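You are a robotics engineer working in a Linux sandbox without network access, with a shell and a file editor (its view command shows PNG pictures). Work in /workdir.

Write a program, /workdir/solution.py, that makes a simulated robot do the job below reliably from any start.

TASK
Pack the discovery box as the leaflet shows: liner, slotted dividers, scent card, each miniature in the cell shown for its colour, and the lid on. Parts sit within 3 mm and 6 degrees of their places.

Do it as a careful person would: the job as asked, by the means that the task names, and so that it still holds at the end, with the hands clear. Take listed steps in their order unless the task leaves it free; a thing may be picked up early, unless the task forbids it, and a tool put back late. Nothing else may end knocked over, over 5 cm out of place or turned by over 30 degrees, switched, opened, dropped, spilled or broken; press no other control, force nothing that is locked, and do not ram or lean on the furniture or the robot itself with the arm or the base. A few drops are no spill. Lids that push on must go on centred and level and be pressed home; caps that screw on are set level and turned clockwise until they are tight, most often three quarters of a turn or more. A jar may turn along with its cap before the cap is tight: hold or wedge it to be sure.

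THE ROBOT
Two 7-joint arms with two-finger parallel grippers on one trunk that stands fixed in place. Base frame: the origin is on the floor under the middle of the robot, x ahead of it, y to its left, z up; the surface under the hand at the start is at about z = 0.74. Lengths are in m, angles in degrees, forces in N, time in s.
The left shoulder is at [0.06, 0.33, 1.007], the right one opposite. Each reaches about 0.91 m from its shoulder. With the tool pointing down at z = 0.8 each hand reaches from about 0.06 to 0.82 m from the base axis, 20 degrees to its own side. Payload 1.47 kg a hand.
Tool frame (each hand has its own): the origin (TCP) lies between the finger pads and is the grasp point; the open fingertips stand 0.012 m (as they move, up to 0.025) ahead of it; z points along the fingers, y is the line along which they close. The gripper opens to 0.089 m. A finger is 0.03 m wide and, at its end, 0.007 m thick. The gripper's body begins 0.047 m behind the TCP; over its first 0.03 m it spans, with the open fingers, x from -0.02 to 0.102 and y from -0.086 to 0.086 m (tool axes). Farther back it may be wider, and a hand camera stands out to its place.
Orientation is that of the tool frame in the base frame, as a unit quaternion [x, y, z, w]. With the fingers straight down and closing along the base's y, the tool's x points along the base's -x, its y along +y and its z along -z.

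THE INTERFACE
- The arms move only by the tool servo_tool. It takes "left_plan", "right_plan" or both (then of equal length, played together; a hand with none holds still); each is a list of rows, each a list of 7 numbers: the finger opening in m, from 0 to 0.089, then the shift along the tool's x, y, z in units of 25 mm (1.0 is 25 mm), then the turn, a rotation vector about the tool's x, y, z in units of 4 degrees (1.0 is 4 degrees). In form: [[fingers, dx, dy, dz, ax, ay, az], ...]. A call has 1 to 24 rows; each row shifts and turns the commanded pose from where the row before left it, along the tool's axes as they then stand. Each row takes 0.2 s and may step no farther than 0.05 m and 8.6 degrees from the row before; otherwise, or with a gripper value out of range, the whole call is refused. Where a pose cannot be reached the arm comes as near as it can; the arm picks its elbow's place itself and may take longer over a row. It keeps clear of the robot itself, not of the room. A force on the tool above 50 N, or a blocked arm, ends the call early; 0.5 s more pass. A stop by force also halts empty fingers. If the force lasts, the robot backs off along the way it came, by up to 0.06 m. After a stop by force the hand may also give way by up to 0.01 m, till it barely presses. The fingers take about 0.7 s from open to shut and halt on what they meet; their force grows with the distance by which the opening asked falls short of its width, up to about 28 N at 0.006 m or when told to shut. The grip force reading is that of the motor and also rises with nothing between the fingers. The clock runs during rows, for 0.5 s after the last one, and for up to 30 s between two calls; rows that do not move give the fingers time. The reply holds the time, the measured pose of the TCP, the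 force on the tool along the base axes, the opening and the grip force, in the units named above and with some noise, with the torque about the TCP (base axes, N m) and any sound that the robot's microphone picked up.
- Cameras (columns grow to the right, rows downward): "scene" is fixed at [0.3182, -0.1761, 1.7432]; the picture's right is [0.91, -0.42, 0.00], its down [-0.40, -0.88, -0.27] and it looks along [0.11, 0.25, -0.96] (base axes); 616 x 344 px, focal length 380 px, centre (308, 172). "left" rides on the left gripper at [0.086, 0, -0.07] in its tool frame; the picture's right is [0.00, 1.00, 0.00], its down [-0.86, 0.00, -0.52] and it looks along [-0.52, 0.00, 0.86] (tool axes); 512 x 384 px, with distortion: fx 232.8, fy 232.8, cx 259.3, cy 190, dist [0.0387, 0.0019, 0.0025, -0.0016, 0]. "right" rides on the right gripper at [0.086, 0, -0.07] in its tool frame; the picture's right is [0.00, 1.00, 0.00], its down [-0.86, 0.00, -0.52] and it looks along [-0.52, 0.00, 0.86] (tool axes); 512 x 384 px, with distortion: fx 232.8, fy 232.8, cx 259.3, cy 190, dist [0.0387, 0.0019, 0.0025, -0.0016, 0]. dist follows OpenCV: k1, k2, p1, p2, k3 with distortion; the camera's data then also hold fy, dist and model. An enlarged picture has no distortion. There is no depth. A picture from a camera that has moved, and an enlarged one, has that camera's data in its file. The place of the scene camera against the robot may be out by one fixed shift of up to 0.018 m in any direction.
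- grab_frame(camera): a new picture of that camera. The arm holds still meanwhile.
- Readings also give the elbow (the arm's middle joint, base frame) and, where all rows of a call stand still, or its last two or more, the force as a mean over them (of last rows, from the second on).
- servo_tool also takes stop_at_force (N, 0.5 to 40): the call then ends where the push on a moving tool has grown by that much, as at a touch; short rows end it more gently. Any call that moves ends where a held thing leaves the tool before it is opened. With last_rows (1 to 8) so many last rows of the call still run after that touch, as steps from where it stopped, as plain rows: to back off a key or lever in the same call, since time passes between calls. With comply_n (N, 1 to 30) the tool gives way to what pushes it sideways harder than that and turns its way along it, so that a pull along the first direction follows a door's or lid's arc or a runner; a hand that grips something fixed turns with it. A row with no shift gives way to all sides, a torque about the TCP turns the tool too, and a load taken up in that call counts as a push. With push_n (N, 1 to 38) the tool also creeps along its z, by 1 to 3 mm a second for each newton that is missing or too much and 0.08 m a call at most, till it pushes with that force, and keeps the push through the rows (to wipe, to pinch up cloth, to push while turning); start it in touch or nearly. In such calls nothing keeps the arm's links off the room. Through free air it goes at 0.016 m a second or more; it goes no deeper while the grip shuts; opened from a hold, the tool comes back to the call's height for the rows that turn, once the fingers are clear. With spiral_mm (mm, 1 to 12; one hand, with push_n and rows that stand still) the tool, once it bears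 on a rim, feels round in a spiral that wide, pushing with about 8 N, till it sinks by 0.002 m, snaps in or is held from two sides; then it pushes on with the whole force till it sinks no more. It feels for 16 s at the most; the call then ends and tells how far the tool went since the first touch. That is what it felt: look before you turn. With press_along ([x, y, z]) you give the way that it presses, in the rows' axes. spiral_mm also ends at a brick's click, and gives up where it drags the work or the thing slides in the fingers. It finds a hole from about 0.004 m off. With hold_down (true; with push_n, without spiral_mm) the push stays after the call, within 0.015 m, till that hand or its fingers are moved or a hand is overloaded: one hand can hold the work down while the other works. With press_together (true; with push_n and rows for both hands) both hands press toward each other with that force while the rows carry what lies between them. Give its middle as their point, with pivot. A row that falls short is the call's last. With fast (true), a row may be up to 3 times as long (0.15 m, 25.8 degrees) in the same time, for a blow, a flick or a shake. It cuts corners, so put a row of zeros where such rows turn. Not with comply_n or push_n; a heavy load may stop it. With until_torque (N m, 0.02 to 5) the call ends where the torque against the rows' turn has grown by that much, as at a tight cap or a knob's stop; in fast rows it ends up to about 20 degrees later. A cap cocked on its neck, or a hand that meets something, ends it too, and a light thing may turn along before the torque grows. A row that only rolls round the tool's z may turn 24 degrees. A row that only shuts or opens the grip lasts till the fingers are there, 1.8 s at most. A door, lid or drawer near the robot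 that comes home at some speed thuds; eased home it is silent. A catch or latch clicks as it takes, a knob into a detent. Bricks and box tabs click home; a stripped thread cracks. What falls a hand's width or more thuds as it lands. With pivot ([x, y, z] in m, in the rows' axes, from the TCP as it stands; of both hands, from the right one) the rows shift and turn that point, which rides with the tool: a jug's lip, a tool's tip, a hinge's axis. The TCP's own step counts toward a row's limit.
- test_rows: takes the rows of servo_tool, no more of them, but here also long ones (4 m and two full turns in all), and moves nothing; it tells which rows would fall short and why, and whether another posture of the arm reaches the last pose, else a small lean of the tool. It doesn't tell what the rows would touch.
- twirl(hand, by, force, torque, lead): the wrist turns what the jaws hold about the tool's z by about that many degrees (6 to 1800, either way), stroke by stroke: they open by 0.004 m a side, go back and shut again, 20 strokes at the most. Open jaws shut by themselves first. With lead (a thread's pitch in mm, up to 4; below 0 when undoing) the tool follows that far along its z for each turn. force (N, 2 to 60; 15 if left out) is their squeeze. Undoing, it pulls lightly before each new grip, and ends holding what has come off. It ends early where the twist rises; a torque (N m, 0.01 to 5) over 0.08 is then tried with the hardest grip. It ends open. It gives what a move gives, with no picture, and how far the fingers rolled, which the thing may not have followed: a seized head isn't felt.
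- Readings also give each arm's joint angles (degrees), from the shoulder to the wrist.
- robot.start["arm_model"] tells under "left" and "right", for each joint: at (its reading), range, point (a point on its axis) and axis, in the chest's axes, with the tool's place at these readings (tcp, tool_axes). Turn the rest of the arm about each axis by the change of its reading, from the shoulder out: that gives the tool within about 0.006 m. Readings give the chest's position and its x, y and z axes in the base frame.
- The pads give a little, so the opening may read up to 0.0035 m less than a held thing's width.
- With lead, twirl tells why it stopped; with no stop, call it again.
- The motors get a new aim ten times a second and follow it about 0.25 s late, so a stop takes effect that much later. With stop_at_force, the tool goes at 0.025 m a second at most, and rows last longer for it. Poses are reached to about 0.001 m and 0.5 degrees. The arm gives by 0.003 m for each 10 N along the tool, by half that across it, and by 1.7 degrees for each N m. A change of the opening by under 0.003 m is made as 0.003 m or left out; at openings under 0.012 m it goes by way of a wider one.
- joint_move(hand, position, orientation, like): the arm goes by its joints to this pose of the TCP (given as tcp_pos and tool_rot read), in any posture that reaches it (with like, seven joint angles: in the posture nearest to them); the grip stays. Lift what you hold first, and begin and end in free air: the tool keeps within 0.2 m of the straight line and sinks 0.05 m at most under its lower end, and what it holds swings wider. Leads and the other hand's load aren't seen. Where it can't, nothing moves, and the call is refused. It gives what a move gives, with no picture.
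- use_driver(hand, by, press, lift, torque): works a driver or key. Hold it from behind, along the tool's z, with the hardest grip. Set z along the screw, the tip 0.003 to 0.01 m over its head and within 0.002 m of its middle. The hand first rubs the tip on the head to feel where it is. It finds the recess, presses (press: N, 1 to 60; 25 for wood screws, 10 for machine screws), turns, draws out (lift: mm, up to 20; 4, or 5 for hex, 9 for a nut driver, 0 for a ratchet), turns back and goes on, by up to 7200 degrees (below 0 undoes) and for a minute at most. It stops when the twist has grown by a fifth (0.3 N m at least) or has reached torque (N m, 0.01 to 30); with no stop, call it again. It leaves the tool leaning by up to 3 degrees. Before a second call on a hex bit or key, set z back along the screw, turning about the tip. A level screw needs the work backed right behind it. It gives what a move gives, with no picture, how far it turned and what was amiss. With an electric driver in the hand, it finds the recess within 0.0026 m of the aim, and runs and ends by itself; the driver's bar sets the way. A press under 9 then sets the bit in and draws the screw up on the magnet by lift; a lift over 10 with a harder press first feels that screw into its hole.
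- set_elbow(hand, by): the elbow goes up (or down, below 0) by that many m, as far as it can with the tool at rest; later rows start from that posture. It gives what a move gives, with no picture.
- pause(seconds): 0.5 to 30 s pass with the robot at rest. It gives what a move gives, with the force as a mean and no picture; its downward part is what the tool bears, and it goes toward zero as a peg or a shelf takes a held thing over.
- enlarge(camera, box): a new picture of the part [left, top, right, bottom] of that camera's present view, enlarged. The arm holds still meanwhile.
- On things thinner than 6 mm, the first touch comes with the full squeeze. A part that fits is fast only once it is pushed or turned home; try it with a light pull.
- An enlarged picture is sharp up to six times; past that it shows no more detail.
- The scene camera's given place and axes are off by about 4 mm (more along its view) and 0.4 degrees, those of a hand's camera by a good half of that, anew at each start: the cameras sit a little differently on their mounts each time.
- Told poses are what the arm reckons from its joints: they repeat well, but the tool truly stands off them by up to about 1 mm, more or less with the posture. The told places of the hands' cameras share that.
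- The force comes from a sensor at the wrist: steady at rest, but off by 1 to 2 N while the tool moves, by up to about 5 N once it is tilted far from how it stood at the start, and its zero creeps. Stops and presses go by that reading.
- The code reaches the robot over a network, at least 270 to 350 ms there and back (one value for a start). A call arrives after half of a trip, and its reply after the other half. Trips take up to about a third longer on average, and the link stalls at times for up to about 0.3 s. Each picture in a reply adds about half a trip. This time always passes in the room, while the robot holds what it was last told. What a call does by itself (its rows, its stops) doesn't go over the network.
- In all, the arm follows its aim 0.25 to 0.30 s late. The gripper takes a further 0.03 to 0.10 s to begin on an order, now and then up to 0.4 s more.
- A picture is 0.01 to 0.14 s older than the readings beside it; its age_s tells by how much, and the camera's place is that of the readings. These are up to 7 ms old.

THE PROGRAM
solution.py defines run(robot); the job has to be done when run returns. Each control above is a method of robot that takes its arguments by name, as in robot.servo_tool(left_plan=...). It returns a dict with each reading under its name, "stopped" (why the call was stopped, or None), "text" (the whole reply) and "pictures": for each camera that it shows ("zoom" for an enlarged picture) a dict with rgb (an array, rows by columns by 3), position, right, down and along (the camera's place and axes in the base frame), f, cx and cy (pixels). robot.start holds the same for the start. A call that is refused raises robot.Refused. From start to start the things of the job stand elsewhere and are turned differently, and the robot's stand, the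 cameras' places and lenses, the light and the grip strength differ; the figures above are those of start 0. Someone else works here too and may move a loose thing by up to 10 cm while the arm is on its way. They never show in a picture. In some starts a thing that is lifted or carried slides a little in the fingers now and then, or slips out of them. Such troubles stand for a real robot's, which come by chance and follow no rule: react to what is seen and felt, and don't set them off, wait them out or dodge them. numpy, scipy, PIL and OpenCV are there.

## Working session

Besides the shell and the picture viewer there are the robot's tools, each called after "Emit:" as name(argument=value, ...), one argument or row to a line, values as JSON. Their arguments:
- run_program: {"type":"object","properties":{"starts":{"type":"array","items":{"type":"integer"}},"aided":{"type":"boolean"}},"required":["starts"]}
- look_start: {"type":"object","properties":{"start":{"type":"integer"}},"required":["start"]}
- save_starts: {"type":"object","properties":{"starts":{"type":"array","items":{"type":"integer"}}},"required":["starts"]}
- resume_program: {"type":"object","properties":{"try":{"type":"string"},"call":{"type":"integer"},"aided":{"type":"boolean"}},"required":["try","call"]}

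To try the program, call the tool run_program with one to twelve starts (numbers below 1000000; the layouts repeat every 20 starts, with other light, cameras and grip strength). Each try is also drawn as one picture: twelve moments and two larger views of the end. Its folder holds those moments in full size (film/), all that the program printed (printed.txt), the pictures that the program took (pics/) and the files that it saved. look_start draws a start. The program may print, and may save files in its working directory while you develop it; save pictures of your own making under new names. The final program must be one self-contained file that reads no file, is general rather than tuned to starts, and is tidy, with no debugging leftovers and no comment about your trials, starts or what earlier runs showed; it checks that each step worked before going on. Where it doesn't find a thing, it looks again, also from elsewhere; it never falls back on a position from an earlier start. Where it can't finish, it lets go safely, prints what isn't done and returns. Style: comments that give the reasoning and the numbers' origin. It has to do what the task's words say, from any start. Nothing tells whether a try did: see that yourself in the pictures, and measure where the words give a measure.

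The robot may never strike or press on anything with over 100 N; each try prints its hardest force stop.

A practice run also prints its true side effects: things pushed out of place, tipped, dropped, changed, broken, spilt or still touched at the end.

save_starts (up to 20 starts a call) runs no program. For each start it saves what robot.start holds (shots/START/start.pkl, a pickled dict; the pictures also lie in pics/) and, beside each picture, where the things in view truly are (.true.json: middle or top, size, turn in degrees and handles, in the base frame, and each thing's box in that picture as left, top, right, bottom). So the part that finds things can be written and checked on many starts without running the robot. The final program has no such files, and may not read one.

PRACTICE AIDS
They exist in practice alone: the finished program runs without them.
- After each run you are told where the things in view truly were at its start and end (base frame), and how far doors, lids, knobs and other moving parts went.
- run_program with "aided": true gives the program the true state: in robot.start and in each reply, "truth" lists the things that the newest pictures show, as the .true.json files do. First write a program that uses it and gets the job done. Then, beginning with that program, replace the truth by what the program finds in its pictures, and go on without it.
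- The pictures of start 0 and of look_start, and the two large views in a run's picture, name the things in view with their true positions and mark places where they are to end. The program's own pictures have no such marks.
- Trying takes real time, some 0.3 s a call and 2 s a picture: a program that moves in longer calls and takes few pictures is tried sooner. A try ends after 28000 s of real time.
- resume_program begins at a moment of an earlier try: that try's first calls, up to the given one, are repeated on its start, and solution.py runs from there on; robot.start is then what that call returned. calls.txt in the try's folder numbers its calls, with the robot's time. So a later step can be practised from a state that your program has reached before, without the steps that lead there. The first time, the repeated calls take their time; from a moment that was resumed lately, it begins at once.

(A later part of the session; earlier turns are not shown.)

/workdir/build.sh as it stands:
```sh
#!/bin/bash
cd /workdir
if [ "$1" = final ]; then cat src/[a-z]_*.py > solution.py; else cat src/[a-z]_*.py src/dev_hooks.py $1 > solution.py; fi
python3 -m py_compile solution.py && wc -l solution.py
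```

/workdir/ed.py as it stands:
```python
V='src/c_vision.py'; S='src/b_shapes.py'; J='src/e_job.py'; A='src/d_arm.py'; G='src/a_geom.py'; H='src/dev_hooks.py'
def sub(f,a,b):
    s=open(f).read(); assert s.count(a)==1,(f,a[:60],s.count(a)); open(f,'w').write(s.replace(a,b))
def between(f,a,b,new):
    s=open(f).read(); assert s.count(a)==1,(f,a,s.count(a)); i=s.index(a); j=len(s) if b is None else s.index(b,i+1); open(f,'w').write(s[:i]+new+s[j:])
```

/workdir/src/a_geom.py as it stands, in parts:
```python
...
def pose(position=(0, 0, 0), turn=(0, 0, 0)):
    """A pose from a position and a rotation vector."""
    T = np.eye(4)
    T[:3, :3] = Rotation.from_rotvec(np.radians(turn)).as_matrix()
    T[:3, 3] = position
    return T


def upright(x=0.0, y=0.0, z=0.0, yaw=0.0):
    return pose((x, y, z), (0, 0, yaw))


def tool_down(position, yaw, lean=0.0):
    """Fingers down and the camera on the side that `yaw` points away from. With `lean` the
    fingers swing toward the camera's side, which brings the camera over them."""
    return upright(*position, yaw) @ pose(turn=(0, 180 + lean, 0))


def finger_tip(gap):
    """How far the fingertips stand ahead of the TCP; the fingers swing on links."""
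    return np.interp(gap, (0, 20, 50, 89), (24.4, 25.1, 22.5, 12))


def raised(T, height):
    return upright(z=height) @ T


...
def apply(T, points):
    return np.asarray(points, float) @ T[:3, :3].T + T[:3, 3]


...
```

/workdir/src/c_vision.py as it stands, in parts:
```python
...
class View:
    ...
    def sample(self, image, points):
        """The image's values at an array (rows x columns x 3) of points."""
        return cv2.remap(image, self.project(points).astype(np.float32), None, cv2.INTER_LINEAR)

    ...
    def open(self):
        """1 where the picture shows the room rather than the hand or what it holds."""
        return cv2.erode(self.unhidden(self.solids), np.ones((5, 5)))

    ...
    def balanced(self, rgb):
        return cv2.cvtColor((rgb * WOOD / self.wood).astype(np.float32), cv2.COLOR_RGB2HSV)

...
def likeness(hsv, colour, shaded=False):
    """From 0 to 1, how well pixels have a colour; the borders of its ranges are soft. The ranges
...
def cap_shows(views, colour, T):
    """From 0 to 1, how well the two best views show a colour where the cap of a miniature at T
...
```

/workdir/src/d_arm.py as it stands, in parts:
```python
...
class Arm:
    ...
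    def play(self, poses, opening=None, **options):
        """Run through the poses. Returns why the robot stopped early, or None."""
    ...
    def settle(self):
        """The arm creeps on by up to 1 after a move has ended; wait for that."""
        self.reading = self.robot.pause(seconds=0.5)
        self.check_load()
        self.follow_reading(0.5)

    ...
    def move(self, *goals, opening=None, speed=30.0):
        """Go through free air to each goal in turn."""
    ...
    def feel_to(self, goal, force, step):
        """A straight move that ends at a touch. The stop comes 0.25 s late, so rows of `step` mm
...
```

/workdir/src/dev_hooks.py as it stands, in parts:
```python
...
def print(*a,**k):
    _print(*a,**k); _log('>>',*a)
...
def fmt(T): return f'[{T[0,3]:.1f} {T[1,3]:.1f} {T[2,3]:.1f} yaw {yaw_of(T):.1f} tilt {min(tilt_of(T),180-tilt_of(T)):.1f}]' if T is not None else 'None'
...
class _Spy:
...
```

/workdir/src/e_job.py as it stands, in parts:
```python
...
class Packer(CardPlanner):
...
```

```bash
cd /workdir && python3 - <<'E'
from ed import *
between(V,'def cap_shows(','class Patch:','''def cap_shows(views, colour, T):
    """From 0 to 1, how well the two best views show a colour where the cap of a miniature at T
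    would be; glare or the card may spoil a third. A lit cap is up to 1.55 times as bright as the
    wood, so a channel that is burnt out is also tried at values up to that."""
    points, shares = apply(T, [list(itertools.product((-3, 3), (-3, 3), (48, 54)))]), []
    for view in views:
        rgb, levels = view.sample(view.smooth, points), np.linspace(0.9, 1.55, 6)[:, None, None]
        hsv = view.balanced(np.maximum(rgb, (rgb > 248) * levels * view.wood))
        shares.append(likeness(hsv, colour, True).mean(1).max())
    return sum(sorted(shares)[-2:]) / 2


''')
E
python3 tn.py 2>&1 | sed 's/np.float[36][24]//g'; grep -n -B3 -A75 "slipped" runs/048_start1005/log.txt | cut -c1-200 | head -130
```

```text
0 blue 28 own low [((0.88), '045_902/062'), ((0.88), '046_905/083'), ((0.88), '048_1002/064')] cross {}
0 green 30 own low [((0.93), '046_905/069'), ((0.99), '045_900/055'), ((0.99), '045_815/051')] cross {'white': (0.29)}
0 orange 27 own low [((0.94), '045_900/045'), ((1.0), '048_1000/043'), ((1.0), '045_902/042')] cross {}
0 pink 34 own low [((0.75), '048_1009/081'), ((0.75), '048_1014/069'), ((0.76), '048_1019/067')] cross {'white': (0.38)}
0 purple 30 own low [((0.75), '045_815/063'), ((0.75), '045_900/070'), ((0.75), '045_902/066')] cross {'pink': (0.25)}
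0 red 34 own low [((0.94), '048_1002/038'), ((0.94), '048_1002/037'), ((0.94), '048_1016/039')] cross {'white': (0.2)}
0 teal 30 own low [((0.75), '045_917/055'), ((0.88), '045_907/053'), ((0.88), '048_1010/095')] cross {}
0 white 26 own low [((0.75), '045_815/071'), ((0.75), '045_902/075'), ((0.75), '046_908/099')] cross {}
0 yellow 26 own low [((0.81), '045_912/049'), ((1.0), '045_815/047'), ((1.0), '045_901/045')] cross {}
235 blue 28 own low [((0.88), '045_902/062'), ((0.88), '046_905/083'), ((0.88), '048_1002/064')] cross {}
235 green 30 own low [((0.93), '046_905/069'), ((0.99), '045_900/055'), ((0.99), '045_815/051')] cross {'white': (0.29)}
235 orange 27 own low [((0.96), '045_900/045'), ((1.0), '048_1000/043'), ((1.0), '045_902/042')] cross {'yellow': (0.21)}
235 pink 34 own low [((0.75), '048_1009/081'), ((0.75), '048_1014/069'), ((0.76), '048_1019/067')] cross {'white': (0.6)}
235 purple 30 own low [((0.75), '045_815/063'), ((0.75), '045_900/070'), ((0.75), '045_902/066')] cross {'pink': (0.25)}
235 red 34 own low [((0.94), '048_1002/038'), ((0.94), '048_1002/037'), ((0.94), '048_1016/039')] cross {'white': (0.2)}
235 teal 30 own low [((0.75), '045_917/055'), ((0.88), '045_907/053'), ((0.88), '048_1010/095')] cross {}
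235 white 26 own low [((0.75), '045_815/071'), ((0.75), '045_902/075'), ((0.75), '046_908/099')] cross {}
235 yellow 26 own low [((0.72), '045_912/049'), ((1.0), '045_815/047'), ((1.0), '045_901/045')] cross {'orange': (0.73)}
57-   feel l 792>812 short=0.0 err=[-0.8, 0.2, -0.4] dF=[-1.3, 0.1, -0.5] dQ=[-0.07, 0.07, 0.01] gap=2.0 c86
58-line_up left  c86 j=[-140, 18, 139, 161, -22, 35, 100] [363.7 311.5 811.4 yaw -99.1 tilt 0.3]
59-   STOP c87 stopped in row 7 (left hand): the held thing left the tool; the commanded pose is now the measured one [0.3694, 0.3035, 0.9041] [0.3301, -0.3999, 1.061] 0.0 0.0888
60:>> Trouble: the first black divider slipped out of the fingers.
61-locate_fallen first black divider  c87
62-examine_fallen first black divider   c87
63-   loose010 Plate m=0.99 n=81 [362.9 313.4 761.2 yaw 80.9 tilt 62.1] d=[-0.0, 0.0, -0.0, -0.0, -0.0, -0.0] merit 0.94 mid [379. 311. 770.] slots 2.78
64-   plan left span 36 tool [367.8 264.0 792.9 yaw 80.9 tilt 26.2] effort 7.7 place None 0s
65-pick left first black divider  c94 j=[-116, 38, 124, 151, -37, 59, 6] [381.3 296.6 883.3 yaw 149.8 tilt 0.1]
66-   feel l 841>793 short=0.0 err=[0.6, -0.2, 0.1] dF=[0.9, 0.2, 0.6] dQ=[-0.09, -0.01, -0.0] gap=45.6 c97
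67-   feel l 793>784 short=10.3 err=[-1.4, -4.3, 9.3] dF=[-0.3, -0.4, -0.2] dQ=[-0.02, 0.01, -0.0] gap=45.6 c98
68->> Trouble: the fingers missed the first black divider.
69-locate_fallen first black divider  c101
70-examine_fallen first black divider   c101
71-   loose011 Plate m=0.77 n=113 [385.5 313.7 762.9 yaw 126.6 tilt 89.7] d=[0.0, 0.0, 0.0, 0.0, 0.0, 0.0] merit 0.86 mid [368. 317. 763.] slots 3.51
72-   plan left span 36 tool [371.5 338.5 788.6 yaw -99.5 tilt 0.4] effort 5.7 place None 0s
73-pick left first black divider  c108 j=[-129, 32, 132, 150, -28, 56, 54] [390.9 317.7 894.9 yaw -150.0 tilt 0.1]
74-   feel l 834>789 short=0.0 err=[0.4, 0.1, -0.2] dF=[0.1, 0.1, 0.3] dQ=[0.01, -0.01, -0.01] gap=44.8 c110
75-   feel l 789>785 short=1.2 err=[0.5, -0.4, 1.1] dF=[0.2, 0.2, 0.3] dQ=[0.03, -0.05, 0.0] gap=44.8 c111
76->> Trouble: the fingers missed the first black divider.
77-locate_fallen first black divider  c114
78-examine_fallen first black divider   c114
79-   loose012 Plate m=0.94 n=114 [385.6 313.6 762.8 yaw 165.4 tilt 90.0] d=[-0.0, 0.0, 0.0, 0.0, 0.0, 0.0] merit 1.01 mid [368. 317. 763.] slots 3.70
80-   plan left span 36 tool [371.5 338.4 788.5 yaw -99.5 tilt 0.1] effort 5.5 place None 0s
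81-pick left first black divider  c121 j=[-115, 43, 122, 150, -41, 63, 7] [380.1 309.6 888.6 yaw 149.7 tilt 0.5]
82-   feel l 834>789 short=0.0 err=[0.1, -0.1, 0.1] dF=[-0.5, 0.3, 0.2] dQ=[-0.07, -0.03, 0.0] gap=45.2 c124
83-   feel l 789>785 short=1.0 err=[-0.1, 0.1, 1.0] dF=[0.3, 0.4, 0.4] dQ=[0.02, 0.01, -0.02] gap=45.2 c125
84-   STOP c126 stopped in row 1 (left hand): the held thing left the tool; the commanded pose is now the measured one [0.3715, 0.3385, 0.7868] [0.33, -0.3999, 1.061] 0.0377 0.0888
85->> Trouble: the fingers missed the first black divider.
86-locate_fallen first black divider  c128
87-examine_fallen first black divider   c128
88-   loose013 Plate m=0.94 n=113 [349.6 319.6 763.4 yaw -91.2 tilt 88.7] d=[0.0, -0.0, -0.0, -0.0, 0.0, -0.0] merit 1.01 mid [367. 317. 763.] slots -3.57
89-   plan left span 36 tool [371.6 338.3 788.6 yaw -99.5 tilt 1.3] effort 6.1 place None 0s
90-pick left first black divider  c135 j=[-114, 44, 121, 150, -42, 64, 8] [380.5 309.6 887.6 yaw 149.9 tilt 0.2]
91-   feel l 834>789 short=0.0 err=[0.2, -0.4, -0.1] dF=[0.2, 0.0, -0.1] dQ=[0.02, 0.02, -0.0] gap=44.8 c138
92-   feel l 789>785 short=1.6 err=[0.7, -0.7, 1.6] dF=[0.0, 0.4, 0.4] dQ=[0.01, -0.05, -0.01] gap=44.8 c139
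93->> Trouble: the fingers missed the first black divider.
94-locate_fallen first black divider  c142
95-examine_fallen first black divider   c142
96-   loose014 Plate m=0.87 n=117 [369.9 316.8 762.9 yaw 10.0 tilt 89.9] d=[-0.0, -0.0, 0.0, -0.0, 0.0, 0.0] merit 0.96 mid [352. 320. 763.] slots 3.56
97-   plan left span 36 tool [348.4 298.3 788.7 yaw 80.2 tilt 0.2] effort 2.2 place None 0s
98-pick left first black divider  c149 j=[-113, 46, 120, 150, -44, 65, 9] [379.6 308.4 888.3 yaw 149.7 tilt 0.4]
99-   feel l 834>789 short=22.8 err=[1.0, -0.5, 22.8] dF=[-0.3, 0.1, 0.5] dQ=[0.07, 0.01, 0.01] gap=44.8 c151
100->> Trouble: the fingers met something above the first black divider.
101-locate_fallen first black divider  c152
102-examine_fallen first black divider   c152
103-   loose015 Plate m=0.93 n=115 [370.3 316.8 762.8 yaw -99.9 tilt 88.6] d=[-0.0, -0.0, -0.0, 0.0, 0.0, 0.0] merit 1.01 mid [353. 320. 763.] slots 3.77
104-   plan left span 36 tool [357.0 341.4 788.9 yaw -99.9 tilt 1.4] effort 3.4 place None 0s
105-pick left first black divider  c159 j=[-130, 39, 132, 154, -34, 59, 58] [364.2 326.8 887.7 yaw -150.0 tilt 0.2]
106-   feel l 835>789 short=22.9 err=[1.5, -0.0, 22.9] dF=[0.2, 0.1, 0.3] dQ=[-0.01, 0.04, -0.01] gap=44.8 c161
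107->> Trouble: the fingers met something above the first black divider.
108-locate_fallen first black divider  c162
109-examine_fallen first black divider   c162
110-   loose016 Plate m=0.87 n=127 [370.0 317.0 762.9 yaw 115.5 tilt 89.8] d=[0.0, 0.0, 0.0, 0.0, 0.0, 0.0] merit 0.98 mid [352. 320. 763.] slots 3.65
111-   plan left span 36 tool [336.2 274.2 785.1 yaw 80.2 tilt 31.4] effort 3.9 place None 0s
112-pick left first black divider  c169 j=[-116, 49, 122, 153, -44, 67, 10] [364.7 312.9 888.2 yaw 150.0 tilt 0.2]
113-   feel l 841>785 short=6.0 err=[-1.7, 0.9, 5.8] dF=[-1.5, 1.0, 0.9] dQ=[0.13, 0.06, -0.04] gap=45.2 c172
114->> Trouble: the fingers met something above the first black divider.
115->> Not done: the first black divider could not be packed. Not packed: first black divider, second black divider, first yellow divider, second yellow divider, scent card, red miniature, orange mini
116-   joint_move [-14.5, -39.5, 0.1, 135.7, -0.2, 83.9, -14.5] [0.3297, 0.4002, 1.0601] c176
117-real 598s cpu 87s
```

```bash
cd /workdir && cd runs/048_start1005/fits && python3 - <<'E'
import cv2,numpy as np
ims=[cv2.imread(f'{n}_Plate.jpg') for n in ('010','012','015')]
w=max(i.shape[1] for i in ims)
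im=np.vstack([cv2.copyMakeBorder(i,0,0,0,w-i.shape[1],0) for i in ims]); print(im.shape)
cv2.imwrite('/workdir/v/a.png',cv2.resize(im,None,fx=1500/w,fy=1500/w,interpolation=cv2.INTER_AREA))
E
cd /workdir; cat slide.py | cut -c1-200 | head -70; grep -n "^def \|^class " exp.py | cut -c1-150; cat drop4.py | cut -c1-220; cat drop3.py | cut -c1-220
```

```text
(1152, 1536, 3)


# ======================= practice: grip too high, which is the same as a slide
_S={}
_pick=Packer.pick
def pick(self,arm,thing,grip):
    rng=_S.setdefault('rng',np.random.default_rng(int(abs(self.box.pose[0,3])*1000)))
    if rng.random()<(0.25 if isinstance(thing.shape,Miniature) else 0.5):
        d=rng.uniform(3,6); _log(f'SLIDE {thing.name} {d:.1f}'); thing.pose=raised(thing.pose,d)
    return _pick(self,arm,thing,grip)
Packer.pick=pick
3:def _resumed(robot):
12:def _where(arm,name='scent card'):
16:def _card(a):
26:def sp(T, grip, d):
34:def run(robot):


# ======================= practice: drop things on purpose
def _drop(self,arm,seat,rng,frac=None):
    th=arm.load
    cost,turned=self.best_seat(arm,th.shape,inverse(th.local),seat)
    foot=self.base.pose@turned; goal=raised(foot,TABLE+72-foot[2,3])@inverse(th.local)
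    for o in self.arms:
        if o is not arm: self.park(o)
    poses=[]; start=arm.aim; roll=arm.joints[6]
    for g in [raised(T,max(CARRY-T[2,3],0)) for T in (arm.aim,goal)]+[goal@pose(th.shape.peek)]:
        more,roll=arm.path(start,g,roll,30); poses+=more; start=g
    k=int(rng.integers(3,len(poses))); k0=k; n=len(poses)
    w=arm.gap; arm.load=None
    try:
        if k>20: arm.play(poses[:k-20]); poses=poses[k-20:]; k=20
        rows=[]; before=arm.aim
        for i,T in enumerate(poses[:k+3]):
            st=inverse(before)@T; rows.append([float(v) for v in (0 if i<k else (w+14)/1000,*st[:3,3]/25,*turn_of(st)/4)]); before=T
        arm.reading=arm.robot.servo_tool(**{arm.side+'_plan':rows}); arm.aim=arm.pose; arm.grip(w+14); arm.move(raised(arm.aim,20)); arm.grip(0)
    finally: arm.load=th
    _log(f'DROP {th.name} at {fmt(arm.pose)} k={k0}/{n}')
    arm.check_load()

_D={'done':set()}
def _state(self,name,thing,seat):
    pickle.dump(dict(name=thing.name,seat=seat,call=_CALL[0],last=thing.pose,base=self.base.name,table=(self.table.pose,self.table.shape.extent),bare=self.bare,mounts=[a.mount_error for a in self.arms],things={t.name:(t.
_insert=Packer.insert
def insert(self,arm,seat):
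    th=arm.load; rng=_D.setdefault('rng',np.random.default_rng(int(abs(self.box.pose[0,3])*1000)))
    if th.name not in _D['done']:
        _D['done'].add(th.name)
        if rng.random()<ODDS.get(type(th.shape).__name__ if th.shape is not CARD else 'Card',0):
            try: _drop(self,arm,seat,rng)
            finally: _state(self,f'state{_CALL[0]}.pkl',th,seat)
    return _insert(self,arm,seat)
Packer.insert=insert
_pack=Packer.pack
def pack(self,thing,seat):
    if isinstance(thing.shape,Miniature) and 'Miniature' not in ODDS: return
    if thing.shape is CARD:
        try: return _pack(self,thing,seat)
        except Lost as e: print('card given up',e); return
    return _pack(self,thing,seat)
Packer.pack=pack
_cc=Packer.check_cells
Packer.check_cells=lambda self,c:_cc(self,c) if 'Miniature' in ODDS else None
_ef=Packer.examine_fallen
def examine_fallen(self,thing,*a):
    r=_ef(self,thing,*a)
    _log('   TRUE',[(t['centre'],t['yaw'],t['tilt']) for t in _TRUTH[0] or [] if t['name'].split()[-2:]==thing.name.split()[-2:] or (thing.name in('lid','liner') and thing.name in t['name'])])
    return r
Packer.examine_fallen=examine_fallen
ODDS=dict(Card=1)


# ======================= practice: drop things on purpose
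def _drop(self,arm,seat,rng,frac=None):
    th=arm.load
    cost,turned=self.best_seat(arm,th.shape,inverse(th.local),seat)
    foot=self.base.pose@turned; goal=raised(foot,TABLE+72-foot[2,3])@inverse(th.local)
    for o in self.arms:
        if o is not arm: self.park(o)
    poses=[]; start=arm.aim; roll=arm.joints[6]
    for g in [raised(T,max(CARRY-T[2,3],0)) for T in (arm.aim,goal)]+[goal@pose(th.shape.peek)]:
        more,roll=arm.path(start,g,roll,30); poses+=more; start=g
    k=int(rng.integers(1,len(poses))); k0=k; n=len(poses)
    w=arm.gap; arm.load=None
    try:
        if k>20: arm.play(poses[:k-20]); poses=poses[k-20:]; k=20
        rows=[]; before=arm.aim
        for i,T in enumerate(poses[:k+3]):
            st=inverse(before)@T; rows.append([float(v) for v in (0 if i<k else (w+14)/1000,*st[:3,3]/25,*turn_of(st)/4)]); before=T
        arm.reading=arm.robot.servo_tool(**{arm.side+'_plan':rows}); arm.aim=arm.pose; arm.grip(w+14); arm.move(raised(arm.aim,20)); arm.grip(0)
    finally: arm.load=th
    _log(f'DROP {th.name} at {fmt(arm.pose)} k={k0}/{n}')
    arm.check_load()

_D={'done':set()}
def _state(self,name,thing,seat):
    pickle.dump(dict(name=thing.name,seat=seat,call=_CALL[0],last=thing.pose,base=self.base.name,table=(self.table.pose,self.table.shape.extent),bare=self.bare,mounts=[a.mount_error for a in self.arms],things={t.name:(t.
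_insert=Packer.insert
def insert(self,arm,seat):
    th=arm.load; rng=_D.setdefault('rng',np.random.default_rng(int(abs(self.box.pose[0,3])*1000)))
    if th.name not in _D['done']:
        _D['done'].add(th.name)
        if rng.random()<ODDS.get(type(th.shape).__name__ if th.shape is not CARD else 'Card',0):
            try: _drop(self,arm,seat,rng)
            finally: _state(self,f'state{_CALL[0]}.pkl',th,seat)
    return _insert(self,arm,seat)
Packer.insert=insert
_pack=Packer.pack
def pack(self,thing,seat):
    if isinstance(thing.shape,Miniature) and 'Miniature' not in ODDS: return
    if thing.shape is CARD:
        try: return _pack(self,thing,seat)
        except Lost as e: print('card given up',e); return
    return _pack(self,thing,seat)
Packer.pack=pack
_cc=Packer.check_cells
Packer.check_cells=lambda self,c:_cc(self,c) if 'Miniature' in ODDS else None
_ef=Packer.examine_fallen
def examine_fallen(self,thing,*a):
    r=_ef(self,thing,*a)
    _log('   TRUE',[(t['centre'],t['yaw'],t['tilt']) for t in _TRUTH[0] or [] if t['name'].split()[-2:]==thing.name.split()[-2:] or (thing.name in('lid','liner') and thing.name in t['name'])])
    return r
Packer.examine_fallen=examine_fallen
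ODDS=dict(Plate=0.8,Card=0.6,Liner=0.5,Lid=1)
```

View /workdir/v/a.png

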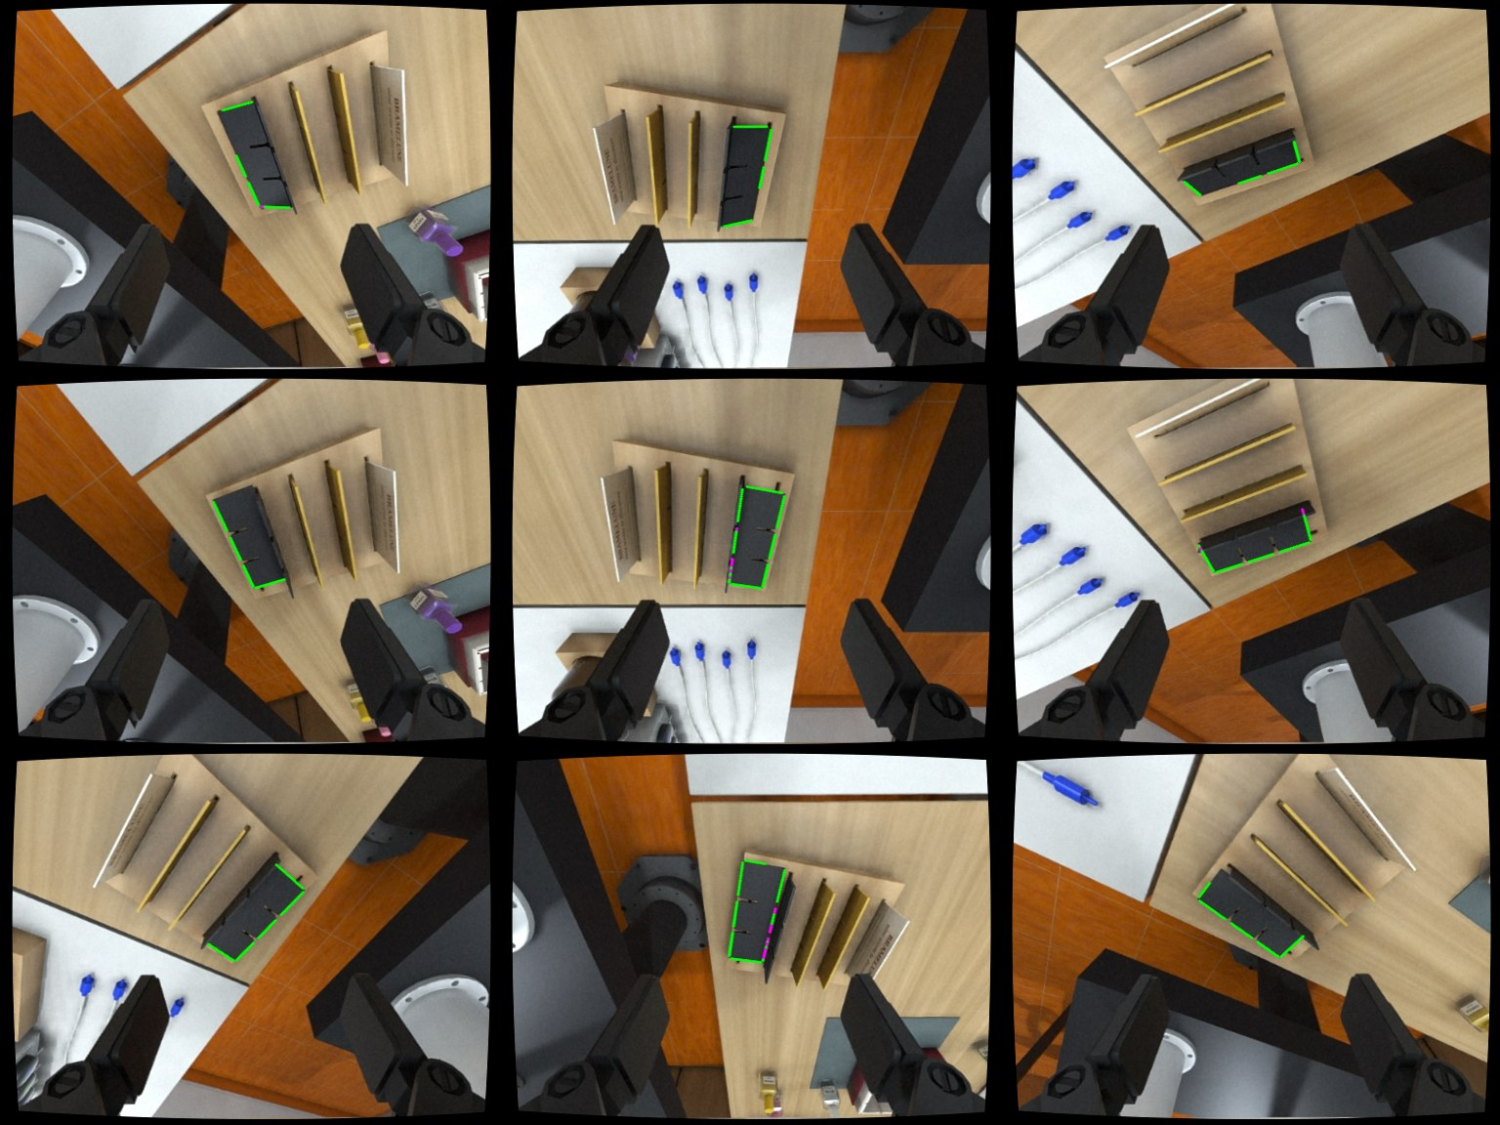

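```bash
cd /workdir && cut -c1-260 exp.py | sed -n 2,70p; sed -n 1,57p runs/048_start1005/log.txt | cut -c1-170 | grep -v "feel\|joint_move"; grep -l "divider slipped" runs/0[34]*/log.txt | while read f; do echo $f; grep -A8 "divider slipped" $f | grep "loose\|plan\|Trouble" | cut -c1-190 | head -4; done 2>/dev/null | tail -70
```

```text
# ======================= experiment scaffolding
def _resumed(robot):
    import base64,zlib
    old=pickle.loads(zlib.decompress(base64.b64decode(_START)))
    for s in ('left','right'): old['pictures'][s]['rgb']=np.full((384,512,3),(180,153,115),np.uint8)
    now=robot.start
    spy=_Spy(robot); spy.start=old
    P=Packer(spy)
    for a in P.arms: a.reading=now; a.aim=a.pose
    return P,spy
def _where(arm,name='scent card'):
    r=arm.robot.grab_frame(camera='scene')
    print('TRUE',[(t['centre'],t['yaw'],t['tilt']) for t in r['truth'] if t['name']==name])
_START='eJzVV31UFNcVB2QRqTGKHI9fUbQmJQaW2Q+WXWLy1hDzPCLEgESLrsuwzH7YZXfdnY2AYkgNKjkTk+poNDWWBo2xSehJrB6x6qwaQ4IfQbQ1npaIklApVrFJ7NFG7Zt5M7uzy+efzfwBb9/9vXfv+937m3enOnbLLxOjhKeKTWGG+2i3x0OVsnlMLE2V0+ziUzFRUbSjjMpKJpREgpOy0mba4jF73L6s5CWEUpOpT0UWFUFoU5NVSkKv0phE
def _card(a):
    r=a.robot.grab_frame(camera='scene')
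    t=[t for t in r['truth'] if t['name']=='scent card']
    if not t: print('   card not seen'); return None
    t=t[0]
    print('   card',t['centre'],t['yaw'],t['tilt'],'c',_CALL[0])
    return upright(*(1000*np.array(t['centre'])),t['yaw'])
T0=np.array([[-0.9517, -0.00412, -0.30701, 324.07297], [-0.30702, 0.00213, 0.9517, 101.83404], [-0.00327, 0.99999, -0.0033, 742.06184], [0.0, 0.0, 0.0, 1.0]])


def sp(T, grip, d):
    tool = T @ grip
    near, axis = apply(tool, (0, 0, finger_tip(1) - 12)), unit(np.cross(Z, tool[:3, 2]))
    across = 2 * (apply(T, CARD.extent.mean(0)) - near) @ tool[:3, 2] * tool[:3, 2]
    rise = np.degrees(np.arcsin(tool[2, 2])) + 48
    under = pose(near, rise * axis) @ pose(-near) @ tool @ pose((0,0,d-12))
    poses = [pose((1-t)*(SCOOP_GAP / 2 - 4) * np.cross(under[:3, 2], axis) + across - apply(pose(turn=t*rise * axis), across)) @ under for t in np.linspace(0,1,8)]
    return [poses[0] @ pose((0, 0, -25)), *poses]
def run(robot):
    P,spy=_resumed(robot); a=P.right; l=P.left; a.opening=SCOOP_GAP
    a.aim=scoop_poses(T0,SCOOP_GRIPS[4])[1]; ps=sp(T0,SCOOP_GRIPS[4],15)
    def snap():
        a.robot.enlarge(camera='right',box=[170,190,350,325]); _card(a); print(a.gap,a.force)
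    a.move(ps[1])
    print(a.play(ps[2:],0)); snap()
    a.move(raised(a.aim,20)); snap()
    print(apply(a.pose@inverse(SCOOP_GRIPS[4]),(0,0,29)))
overview  c4
   spot Leaflet  0.89 [774.0 64.0 740.0 yaw -86.0 tilt 0.0]
   spot Lid  0.95 [394.0 -242.0 740.0 yaw 88.0 tilt 0.0]
   spot Box  0.88 [582.0 18.0 740.0 yaw 4.0 tilt 0.0]
   spot Rack  1.34 [424.0 302.0 740.0 yaw -100.0 tilt 0.0]
   spot Liner  0.98 [630.0 228.0 740.0 yaw 48.0 tilt 0.0]
   spot Miniature red 0.68 [646.0 -114.0 740.0 yaw -0.0 tilt 0.0]
   spot Miniature orange 0.86 [576.0 -302.0 740.0 yaw -0.0 tilt 0.0]
   spot Miniature yellow 0.85 [374.0 0.0 740.0 yaw -0.0 tilt 0.0]
   spot Miniature green 0.88 [710.0 90.0 740.0 yaw -0.0 tilt 0.0]
   spot Miniature teal 0.66 [510.0 -200.0 740.0 yaw -0.0 tilt 0.0]
   spot Miniature blue 0.87 [568.0 -358.0 740.0 yaw -0.0 tilt 0.0]
   spot Miniature purple 0.84 [504.0 148.0 740.0 yaw -0.0 tilt 0.0]
   spot Miniature pink 0.93 [390.0 -62.0 740.0 yaw -0.0 tilt 0.0]
   spot Miniature white 0.85 [486.0 -30.0 740.0 yaw -0.0 tilt 0.0]
read_leaflet c17
calibrate right c19 j=[24, 24, 10, 122, -139, 49, 154] [627.8 -47.7 883.8 yaw -176.0 tilt 74.9]
locate lid  c19
   spot Lid  0.96 [394.5 -241.5 740.0 yaw 88.0 tilt 0.0]
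   fit001 Lid m=0.99 n=258 [396.0 -241.9 740.7 yaw 87.5 tilt 0.2] d=[-0.36, -1.49, -0.28, -0.13, -0.13, -0.47] 
   mount 5 ([2.5, -0.19, 0.14], '[396.0 -244.7 740.8 yaw 87.5 tilt 0.0]')
calibrate left c37 j=[19, -44, -23, 135, -16, 87, 3] [330.7 401.2 1060.1 yaw 179.8 tilt 0.1]
locate liner  c37
   spot Liner  1.00 [632.5 224.5 740.0 yaw 48.0 tilt 0.0]
   fit002 Liner m=1.00 n=226 [633.8 223.3 742.7 yaw 47.6 tilt 1.2] d=[0.04, -1.76, 1.66, -1.16, -0.38, -0.35] 
   mount 5 ([0.08, 1.43, 2.43], '[631.8 224.5 741.2 yaw 47.6 tilt 0.0]')
locate box  c51
   spot Box  0.96 [576.5 18.5 740.0 yaw -2.0 tilt 0.0]
   fit003 Box m=0.96 n=231 [581.2 18.5 742.3 yaw -0.0 tilt 0.4] d=[4.69, 0.16, 1.26, 0.37, -0.13, 1.99] 
pack_level liner  c55
pack liner  c55
locate liner  c55
   spot Liner  0.95 [632.3 225.0 740.0 yaw 47.6 tilt 0.0]
   fit004 Liner m=1.00 n=226 [631.7 224.7 741.4 yaw 47.7 tilt 1.2] d=[-0.58, 0.17, 0.35, -1.16, -0.39, 0.03] 
   plan left span 6.0 tool [596.2 187.0 787.6 yaw 137.7 tilt 1.2] effort 0.1 place None 0s
pick left liner  c57 j=[-11, 31, 28, 87, -16, 66, -9] [654.3 213.9 914.4 yaw 150.2 tilt 0.3]
line_up left  c61 j=[-11, 30, 28, 108, -19, 45, -15] [596.1 187.5 807.4 yaw 137.6 tilt 1.3]
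   fit005 Box m=1.00 n=219 [580.5 18.6 742.6 yaw 0.1 tilt 0.5] d=[-0.65, 0.12, 0.38, -0.21, -0.3, 0.13] 
   fit006 Liner m=1.00 n=35 [580.5 56.0 811.9 yaw 0.2 tilt 0.3] d=[-0.04, 0.5, 0.06, 0.07, -0.02, -0.03] 
press left liner  c72 j=[0, 34, 40, 104, -27, 52, -38] [529.5 16.0 827.6 yaw 90.2 tilt 0.5]
   fit007 Liner m=1.00 n=226 [580.7 15.3 746.5 yaw 0.3 tilt 0.3] d=[0.17, -0.4, 0.32, -0.46, 0.34, 0.22] 
pack first black divider  c79
locate rack  c79
   spot Rack  1.55 [424.0 300.0 740.0 yaw -98.0 tilt 0.0]
   fit008 Rack m=0.98 n=465 [424.3 302.3 741.0 yaw -98.8 tilt 0.6] d=[-2.27, 0.01, 0.01, 0.56, 0.28, -0.83] 
   fit009 Plate m=0.97 n=92 [364.7 311.5 752.4 yaw -98.9 tilt 0.4] d=[-0.01, -0.18, -0.06, -0.36, 0.01, -0.09] 
   plan left span 2 tool [364.5 311.3 791.8 yaw -98.9 tilt 0.4] effort 0.6 place None 0s
pick left first black divider  c82 j=[-139, 13, 144, 139, -9, 52, 11] [451.9 301.9 904.7 yaw 179.8 tilt 0.3]
runs/046_start910/log.txt
>> Trouble: the second yellow divider slipped out of the fingers.
   loose027 Plate m=0.51 n=94 [494.8 137.5 759.1 yaw 113.7 tilt 52.1] d=[0.0, 0.0, -0.0, -0.0, 0.0, 0.0] merit 0.50 mid [481. 135. 770.] slots 1.73
   loose028 Plate m=0.57 n=96 [469.1 130.9 758.3 yaw 103.5 tilt 16.6] d=[-0.0, 0.0, 0.0, 0.0, -0.0, -0.0] merit 0.55 mid [474. 132. 776.] slots -0.13
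   loose029 Plate m=0.52 n=132 [495.8 138.7 762.9 yaw -77.8 tilt 64.1] d=[0.0, 0.0, -0.0, -0.0, 0.0, -0.0] merit 0.57 mid [480. 135. 771.] slots 3.30
runs/047_start803/log.txt
>> Trouble: the second yellow divider slipped out of the fingers.
   loose028 Plate m=0.99 n=92 [486.1 147.4 754.2 yaw -108.9 tilt 0.4] d=[0.0, -0.0, 0.0, 0.0, -0.0, -0.0] merit 0.94 mid [486. 147. 772.] slots 0.39
   plan left span 2 tool [479.5 128.2 802.5 yaw 71.1 tilt 0.4] effort 0.2 place None 0s
runs/048_start1005/log.txt
>> Trouble: the first black divider slipped out of the fingers.
   loose010 Plate m=0.99 n=81 [362.9 313.4 761.2 yaw 80.9 tilt 62.1] d=[-0.0, 0.0, -0.0, -0.0, -0.0, -0.0] merit 0.94 mid [379. 311. 770.] slots 2.78
   plan left span 36 tool [367.8 264.0 792.9 yaw 80.9 tilt 26.2] effort 7.7 place None 0s
>> Trouble: the fingers missed the first black divider.
```

```bash
cd /workdir && grep -A32 "divider slipped" runs/046_start910/log.txt | cut -c1-190; grep -c "slipped" runs/0[34]*/log.txt | grep -v ":0"; grep -h "slipped" runs/0[34]*/printed.txt | sort | uniq -c | sort -rn
python3 - <<'E'
blob=[l for l in open('exp.py') if l.startswith('_START=')][0]
open('expd.py','w').write('''

# ======================= experiment scaffolding
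'''+blob+'''
def _resumed(robot):
    import base64,zlib
    old=pickle.loads(zlib.decompress(base64.b64decode(_START)))
    for s in ('left','right'): old['pictures'][s]['rgb']=np.full((384,512,3),(180,153,115),np.uint8)
    now=robot.start
    spy=_Spy(robot); spy.start=old
    P=Packer(spy)
    for a in P.arms: a.reading=now; a.aim=a.pose
    return P,spy
def _where(arm):
    r=arm.robot.grab_frame(camera=arm.side)
    print('TRUE',[(t['name'],t['centre'],t['yaw'],t['tilt']) for t in r['truth'] if 'black' in t['name'] or 'rack' in t['name'] or 'stand' in t['name']])
def run(robot):
    P,spy=_resumed(robot); a=P.left; a.opening=0
    _where(a)
    p=np.array([366.,317,764])
    T=tool_down(p+finger_tip(0)*Z,170)
    a.move(raised(T,90),raised(T,40),opening=0)
    print(a.feel_to(raised(T,20),3,3)); a.settle(); f0=a.force
    print(a.feel_to(raised(T,-4),2,0.8)); a.settle(); print(a.force-f0,fmt(a.pose))
    d=apply(upright(yaw=-99),X)
    start=a.aim
    print(a.play([pose(d*s)@start for s in np.arange(0,36,5)],push_n=3)); print(a.force-f0,fmt(a.pose))
    a.aim=a.pose
    a.move(raised(a.aim,80)); _where(a)
''')
E
./build.sh expd.py
```

```text
>> Trouble: the second yellow divider slipped out of the fingers.
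locate_fallen second yellow divider  c155
examine_fallen second yellow divider   c155
   loose027 Plate m=0.51 n=94 [494.8 137.5 759.1 yaw 113.7 tilt 52.1] d=[0.0, 0.0, -0.0, -0.0, 0.0, 0.0] merit 0.50 mid [481. 135. 770.] slots 1.73
examine_fallen second yellow divider   c171
   loose028 Plate m=0.57 n=96 [469.1 130.9 758.3 yaw 103.5 tilt 16.6] d=[-0.0, 0.0, 0.0, 0.0, -0.0, -0.0] merit 0.55 mid [474. 132. 776.] slots -0.13
overview c178
examine_fallen second yellow divider   c191
   loose029 Plate m=0.52 n=132 [495.8 138.7 762.9 yaw -77.8 tilt 64.1] d=[0.0, 0.0, -0.0, -0.0, 0.0, -0.0] merit 0.57 mid [480. 135. 771.] slots 3.30
examine_fallen second yellow divider   c199
   loose030 Plate m=0.53 n=160 [463.6 128.0 764.5 yaw -76.6 tilt 29.6] d=[-0.0, -0.0, 0.0, 0.0, -0.0, 0.0] merit 0.65 mid [472. 130. 780.] slots -0.01
   loose031 Plate m=0.99 n=54 [462.4 129.1 764.6 yaw 111.0 tilt 86.3] d=[-0.0, 0.0, -0.0, -0.0, -0.0, -0.0] merit 0.67 mid [480. 133. 763.] slots -0.04
   plan left span 36 tool [486.6 112.5 789.3 yaw 103.5 tilt 3.7] effort 8.3 place None 0s
pick left second yellow divider  c213 j=[-82, -14, 104, 123, 16, 55, 42] [485.2 136.5 905.6 yaw -149.9 tilt 0.2]
   feel l 835>789 short=0.0 err=[0.5, 0.6, 0.5] dF=[0.0, -0.1, -0.1] dQ=[-0.01, -0.0, -0.01] gap=44.9 c216
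   feel l 789>785 short=3.2 err=[0.3, 0.8, 3.2] dF=[-0.3, 0.0, 0.4] dQ=[0.01, 0.01, 0.0] gap=44.9 c217
>> Trouble: the fingers missed the second yellow divider.
locate_fallen second yellow divider  c220
examine_fallen second yellow divider   c220
   joint_move [-14.1, -39.5, -0.1, 135.7, -0.2, 83.8, -14.3] [0.3301, 0.3996, 1.0593] c226
   loose032 Plate m=1.00 n=55 [439.9 125.0 764.1 yaw -72.8 tilt 88.1] d=[0.0, 0.0, -0.0, -0.0, 0.0, -0.0] merit 0.73 mid [458. 129. 763.] slots 0.00
examine_fallen second yellow divider   c235
   loose033 Plate m=0.98 n=87 [475.6 131.4 763.5 yaw -80.4 tilt 86.8] d=[-0.0, 0.0, 0.0, 0.0, 0.0, 0.0] merit 0.84 mid [458. 128. 764.] slots 1.61
   plan right span 36 tool [455.1 149.6 790.2 yaw -78.7 tilt 3.2] effort 5.4 place None 0s
pick right second yellow divider  c242 j=[42, -53, -35, 134, -27, 93, 17] [330.4 -400.3 1059.4 yaw -179.9 tilt 0.2]
   feel r 835>790 short=0.0 err=[0.6, 0.4, -0.7] dF=[0.0, -0.1, 0.1] dQ=[0.01, 0.01, 0.01] gap=45.1 c246
   feel r 790>786 short=1.0 err=[0.7, 0.5, 0.9] dF=[-0.1, -0.1, 0.3] dQ=[-0.03, 0.04, -0.0] gap=45.1 c247
>> Trouble: the fingers missed the second yellow divider.
locate_fallen second yellow divider  c250
examine_fallen second yellow divider   c250
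   loose034 Plate m=1.00 n=95 [462.1 129.2 763.1 yaw -66.4 tilt 88.8] d=[0.0, 0.0, -0.0, 0.0, 0.0, 0.0] merit 0.83 mid [445. 125. 763.] slots 0.00
   plan left span 36 tool [450.3 103.8 789.2 yaw 103.6 tilt 1.2] effort 5.2 place None 0s
pick left second yellow divider  c260 j=[-94, 45, 85, 139, 14, 46, -108] [457.6 242.2 886.7 yaw 89.9 tilt 55.1]
--
>> Trouble: the second yellow divider slipped out of the fingers.
locate_fallen second yellow divider  c268
examine_fallen second yellow divider   c268
   loose036 Plate m=0.93 n=119 [458.0 91.0 762.5 yaw 95.6 tilt 85.9] d=[-0.0, 0.0, 0.0, 0.0, 0.0, -0.0] merit 0.86 mid [441.  84. 764.] slots 0.51
   plan left span 36 tool [460.6 39.9 786.2 yaw 111.5 tilt 26.5] effort 2.6 place None 0s
pick left second yellow divider  c275 j=[-48, 24, 85, 127, -29, 55, -96] [439.8 87.8 883.5 yaw 30.0 tilt 0.3]
   feel l 839>786 short=0.0 err=[1.1, -0.6, -1.1] dF=[0.2, 0.0, 0.1] dQ=[-0.02, 0.02, -0.0] gap=44.9 c278
   feel l 786>783 short=0.0 err=[0.7, 0.3, -1.6] dF=[0.0, 0.1, 0.0] dQ=[-0.01, -0.0, 0.0] gap=44.9 c279
   feel l 783>803 short=0.0 err=[1.0, 0.1, -1.0] dF=[0.0, 0.0, -0.2] dQ=[0.02, -0.01, 0.0] gap=36.4 c281
hand_over left  c281 j=[7, 45, 44, 92, -35, 84, -8] [460.7 41.6 801.7 yaw 111.5 tilt 26.5]
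   fit037 Plate m=0.60 n=140 [457.6 92.1 884.5 yaw 106.5 tilt 82.5] d=[-0.37, -0.58, 0.18, -3.65, 0.48, -0.03] 
   feel r 997>965 short=0.0 err=[-0.5, -0.5, -0.3] dF=[0.0, -0.3, -0.3] dQ=[0.07, 0.02, -0.01] gap=15.6 c286
line_up right  c289 j=[107, -37, -76, 140, 5, 27, -2] [433.1 -27.4 963.8 yaw -146.3 tilt 43.6]
   fit038 Liner m=1.00 n=204 [513.2 -89.6 746.4 yaw -5.1 tilt 0.2] d=[0.79, 0.01, 0.44, -0.01, 0.05, -0.29] 
   fit039 Plate m=1.00 n=128 [495.4 -89.9 812.2 yaw -94.8 tilt 0.4] d=[-2.21, 0.33, -0.52, 0.06, -0.03, 0.17] 
   feel r 844>828 short=0.0 err=[-0.0, 0.5, -0.8] dF=[0.0, -0.1, -0.1] dQ=[-0.01, 0.02, 0.0] gap=1.9 c298
   feel r 828>807 short=0.0 err=[0.1, 0.6, -0.4] dF=[-0.2, 0.1, 0.6] dQ=[-0.05, -0.01, -0.01] gap=1.9 c299
   fit040 Liner m=0.99 n=176 [513.5 -89.1 746.4 yaw -5.1 tilt 0.2] d=[0.3, 0.49, 0.01, 0.0, 0.0, -0.04] 
press right second yellow divider  c302 j=[144, -34, -112, 120, -40, 54, -30] [495.3 -105.8 836.4 yaw -94.9 tilt 0.3]
   feel r 831>801 short=5.2 err=[0.0, 0.5, 5.2] dF=[0.3, 0.1, 1.1] dQ=[0.05, -0.04, -0.01] gap=0.0 c305
pack scent card  c306
locate rack  c306
   spot Rack  0.60 [468.9 134.0 740.0 yaw -76.4 tilt 0.0]
   fit041 Rack m=1.00 n=97 [471.1 130.5 741.1 yaw -76.9 tilt 1.1] d=[3.88, 1.28, 0.09, 0.08, 1.06, -0.55] 
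   fit042 Plate m=1.00 n=97 [529.6 144.0 745.2 yaw -76.9 tilt 1.1] d=[0.04, 0.03, 0.01, 0.03, -0.0, 0.01] 
   plan left span 1 tool [529.7 142.8 810.6 yaw 103.1 tilt 1.1] effort 0.1 place None 0s
pick left scent card  c309 j=[-84, -21, 105, 119, 24, 58, -21] [491.1 113.7 906.0 yaw 150.1 tilt 0.3]
   feel l 836>811 short=0.0 err=[1.0, -0.1, -0.6] dF=[-0.2, 0.0, 0.0] dQ=[0.01, 0.01, -0.01] gap=9.2 c311
   feel l 811>831 short=0.0 err=[0.3, -0.0, -0.7] dF=[0.8, 0.3, -0.4] dQ=[0.07, -0.02, 0.04] gap=1.2 c313
locate liner  c313
   spot Liner  0.97 [511.7 -91.1 740.0 yaw -5.1 tilt 0.0]
   fit043 Liner m=0.97 n=214 [513.1 -88.9 746.6 yaw -5.2 tilt 0.1] d=[1.2, 2.31, 2.08, 0.09, 0.08, -0.09] 
   RELOC [-0.16, 0.69, 0.22, 0.1, -0.09, -0.09]
runs/030_start615/log.txt:1
runs/031_start701/log.txt:1
runs/031_start704/log.txt:1
runs/031_start708/log.txt:2
runs/031_start715/log.txt:1
runs/041_start800/log.txt:1
runs/041_start802/log.txt:1
runs/041_start803/log.txt:1
runs/041_start804/log.txt:1
runs/041_start805/log.txt:1
runs/041_start806/log.txt:1
runs/041_start808/log.txt:1
runs/041_start809/log.txt:1
runs/041_start813/log.txt:2
runs/041_start814/log.txt:2
runs/041_start819/log.txt:1
runs/045_start910/log.txt:1
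runs/045_start917/log.txt:1
runs/046_start910/log.txt:3
runs/047_start800/log.txt:1
runs/047_start803/log.txt:2
runs/047_start805/log.txt:1
runs/047_start813/log.txt:1
runs/047_start814/log.txt:1
runs/048_start1002/log.txt:2
runs/048_start1003/log.txt:1
runs/048_start1005/log.txt:1
runs/048_start1010/log.txt:2
runs/048_start1014/log.txt:1
runs/048_start1018/log.txt:1
     19 Trouble: the scent card slipped out of the fingers.
      3 Trouble: the second yellow divider slipped out of the fingers.
      3 Trouble: the liner slipped out of the fingers.
      3 Trouble: the green miniature slipped out of the fingers.
      2 Trouble: the teal miniature slipped out of the fingers.
      2 Trouble: the pink miniature slipped out of the fingers.
      2 Trouble: the lid slipped out of the fingers.
      1 Trouble: the red miniature slipped out of the fingers.
      1 Trouble: the purple miniature slipped out of the fingers.
      1 Trouble: the orange miniature slipped out of the fingers.
      1 Trouble: the first black divider slipped out of the fingers.
2610 solution.py
```

Emit:
resume_program(
  try="048_start1005",
  call=101,
  aided=true,
)

```text
start 1005: the program ran to its end; ended at 330 s after 11 calls; force stops 0; side effects: none; picture: runs/049_start1005/film.png
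truly, at the start (base frame, m): discovery box middle [0.58, 0.019, 0.757], turned 0.0 degrees; grooved liner middle [0.629, 0.227, 0.761], turned 48.0 degrees; black divider middle [0.364, 0.312, 0.77], turned -99.0 degrees; yellow divider middle [0.424, 0.302, 0.77], turned -99.0 degrees; black divider middle [0.394, 0.307, 0.77], turned -99.0 degrees; yellow divider middle [0.453, 0.298, 0.77], turned -99.0 degrees; scent card middle [0.483, 0.293, 0.773], turned -99.0 degrees; red miniature middle [0.643, -0.112, 0.768], turned 61.0 degrees; orange miniature middle [0.575, -0.302, 0.768], turned 151.0 degrees; yellow miniature middle [0.374, 0.0, 0.768], turned 83.0 degrees; green miniature middle [0.708, 0.087, 0.768], turned -135.0 degrees; teal miniature middle [0.509, -0.202, 0.768], turned 170.0 degrees; blue miniature middle [0.567, -0.359, 0.768], turned 44.0 degrees; purple miniature middle [0.503, 0.146, 0.77], turned -46.0 degrees; pink miniature middle [0.388, -0.062, 0.768], turned 5.0 degrees; white miniature middle [0.484, -0.03, 0.77], turned 8.0 degrees
truly, at the end (base frame, m): discovery box middle [0.58, 0.019, 0.757], turned 0.0 degrees; grooved liner middle [0.58, 0.019, 0.766], turned 0.0 degrees; black divider middle [0.365, 0.303, 0.763], turned -100.0 degrees; yellow divider middle [0.414, 0.301, 0.77], turned -100.0 degrees; black divider middle [0.386, 0.305, 0.77], turned -100.0 degrees; yellow divider middle [0.444, 0.296, 0.77], turned -100.0 degrees; scent card middle [0.473, 0.291, 0.773], turned -100.0 degrees; red miniature middle [0.643, -0.112, 0.768], turned 61.0 degrees; orange miniature middle [0.575, -0.302, 0.768], turned 151.0 degrees; yellow miniature middle [0.374, 0.0, 0.768], turned 83.0 degrees; green miniature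 middle [0.708, 0.087, 0.768], turned -135.0 degrees; teal miniature middle [0.509, -0.202, 0.768], turned 170.0 degrees; blue miniature middle [0.567, -0.359, 0.768], turned 44.0 degrees; purple miniature middle [0.503, 0.146, 0.77], turned -46.0 degrees; pink miniature middle [0.388, -0.062, 0.768], turned 5.0 degrees; white miniature middle [0.484, -0.03, 0.77], turned 8.0 degrees
TRUE [('black divider', [0.367, 0.317, 0.763], -100.0, 90), ('black divider', [0.385, 0.307, 0.77], -100.0, 0)]
0.0
4.108264225107887
[0.3 0.5 0. ] [366.7 316.5 788.5 yaw 169.8 tilt 0.3]
None
[0.1 0.1 0.3] [360.5 281.3 788.5 yaw 169.7 tilt 0.3]
TRUE [('black divider', [0.365, 0.303, 0.763], -100.0, 90), ('black divider', [0.386, 0.305, 0.77], -100.0, 4)]
```

```bash
cd /workdir && python3 - <<'E'
s=open('expd.py').read(); i=s.index('def run(robot)')
open('expd.py','w').write(s[:i]+'''def _div(a):
    r=a.robot.grab_frame(camera=a.side)
    t=[t for t in r['truth'] if t['name']=='black divider' and t['tilt']>30][0]
    print('  div',t['centre'],t['yaw'],t['tilt']); return 1000*np.array(t['centre'])
def run(robot):
    P,spy=_resumed(robot); a=P.left; a.opening=0
    d=apply(upright(yaw=-100),X)
    for mode,way in (('pos1.5',1),('push3',-1),('push6',1),('pos3',-1)):
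        p=_div(a)
        T=tool_down(p+(finger_tip(0)+1)*Z,170)
        a.move(raised(T,60),opening=0)
        a.feel_to(raised(T,6),3,4); a.settle(); f0=a.force
        r=a.feel_to(raised(T,-4),2,0.8); start=a.aim
        if mode[:3]=='pos':
            start=raised(start,-float(mode[3:]))
            print(a.play([pose(way*d*s)@start for s in (0,0,*np.arange(0,26,5))]))
        else:
            print(a.play([pose(way*d*s)@start for s in (0,0,0,0,*np.arange(0,26,5))],push_n=float(mode[4:])))
        print(mode,r,a.force-f0,fmt(a.pose))
        a.aim=a.pose
        a.move(raised(a.aim,80))
    _where(a)
''')
E
./build.sh expd.py
```

```text
2619 solution.py
```

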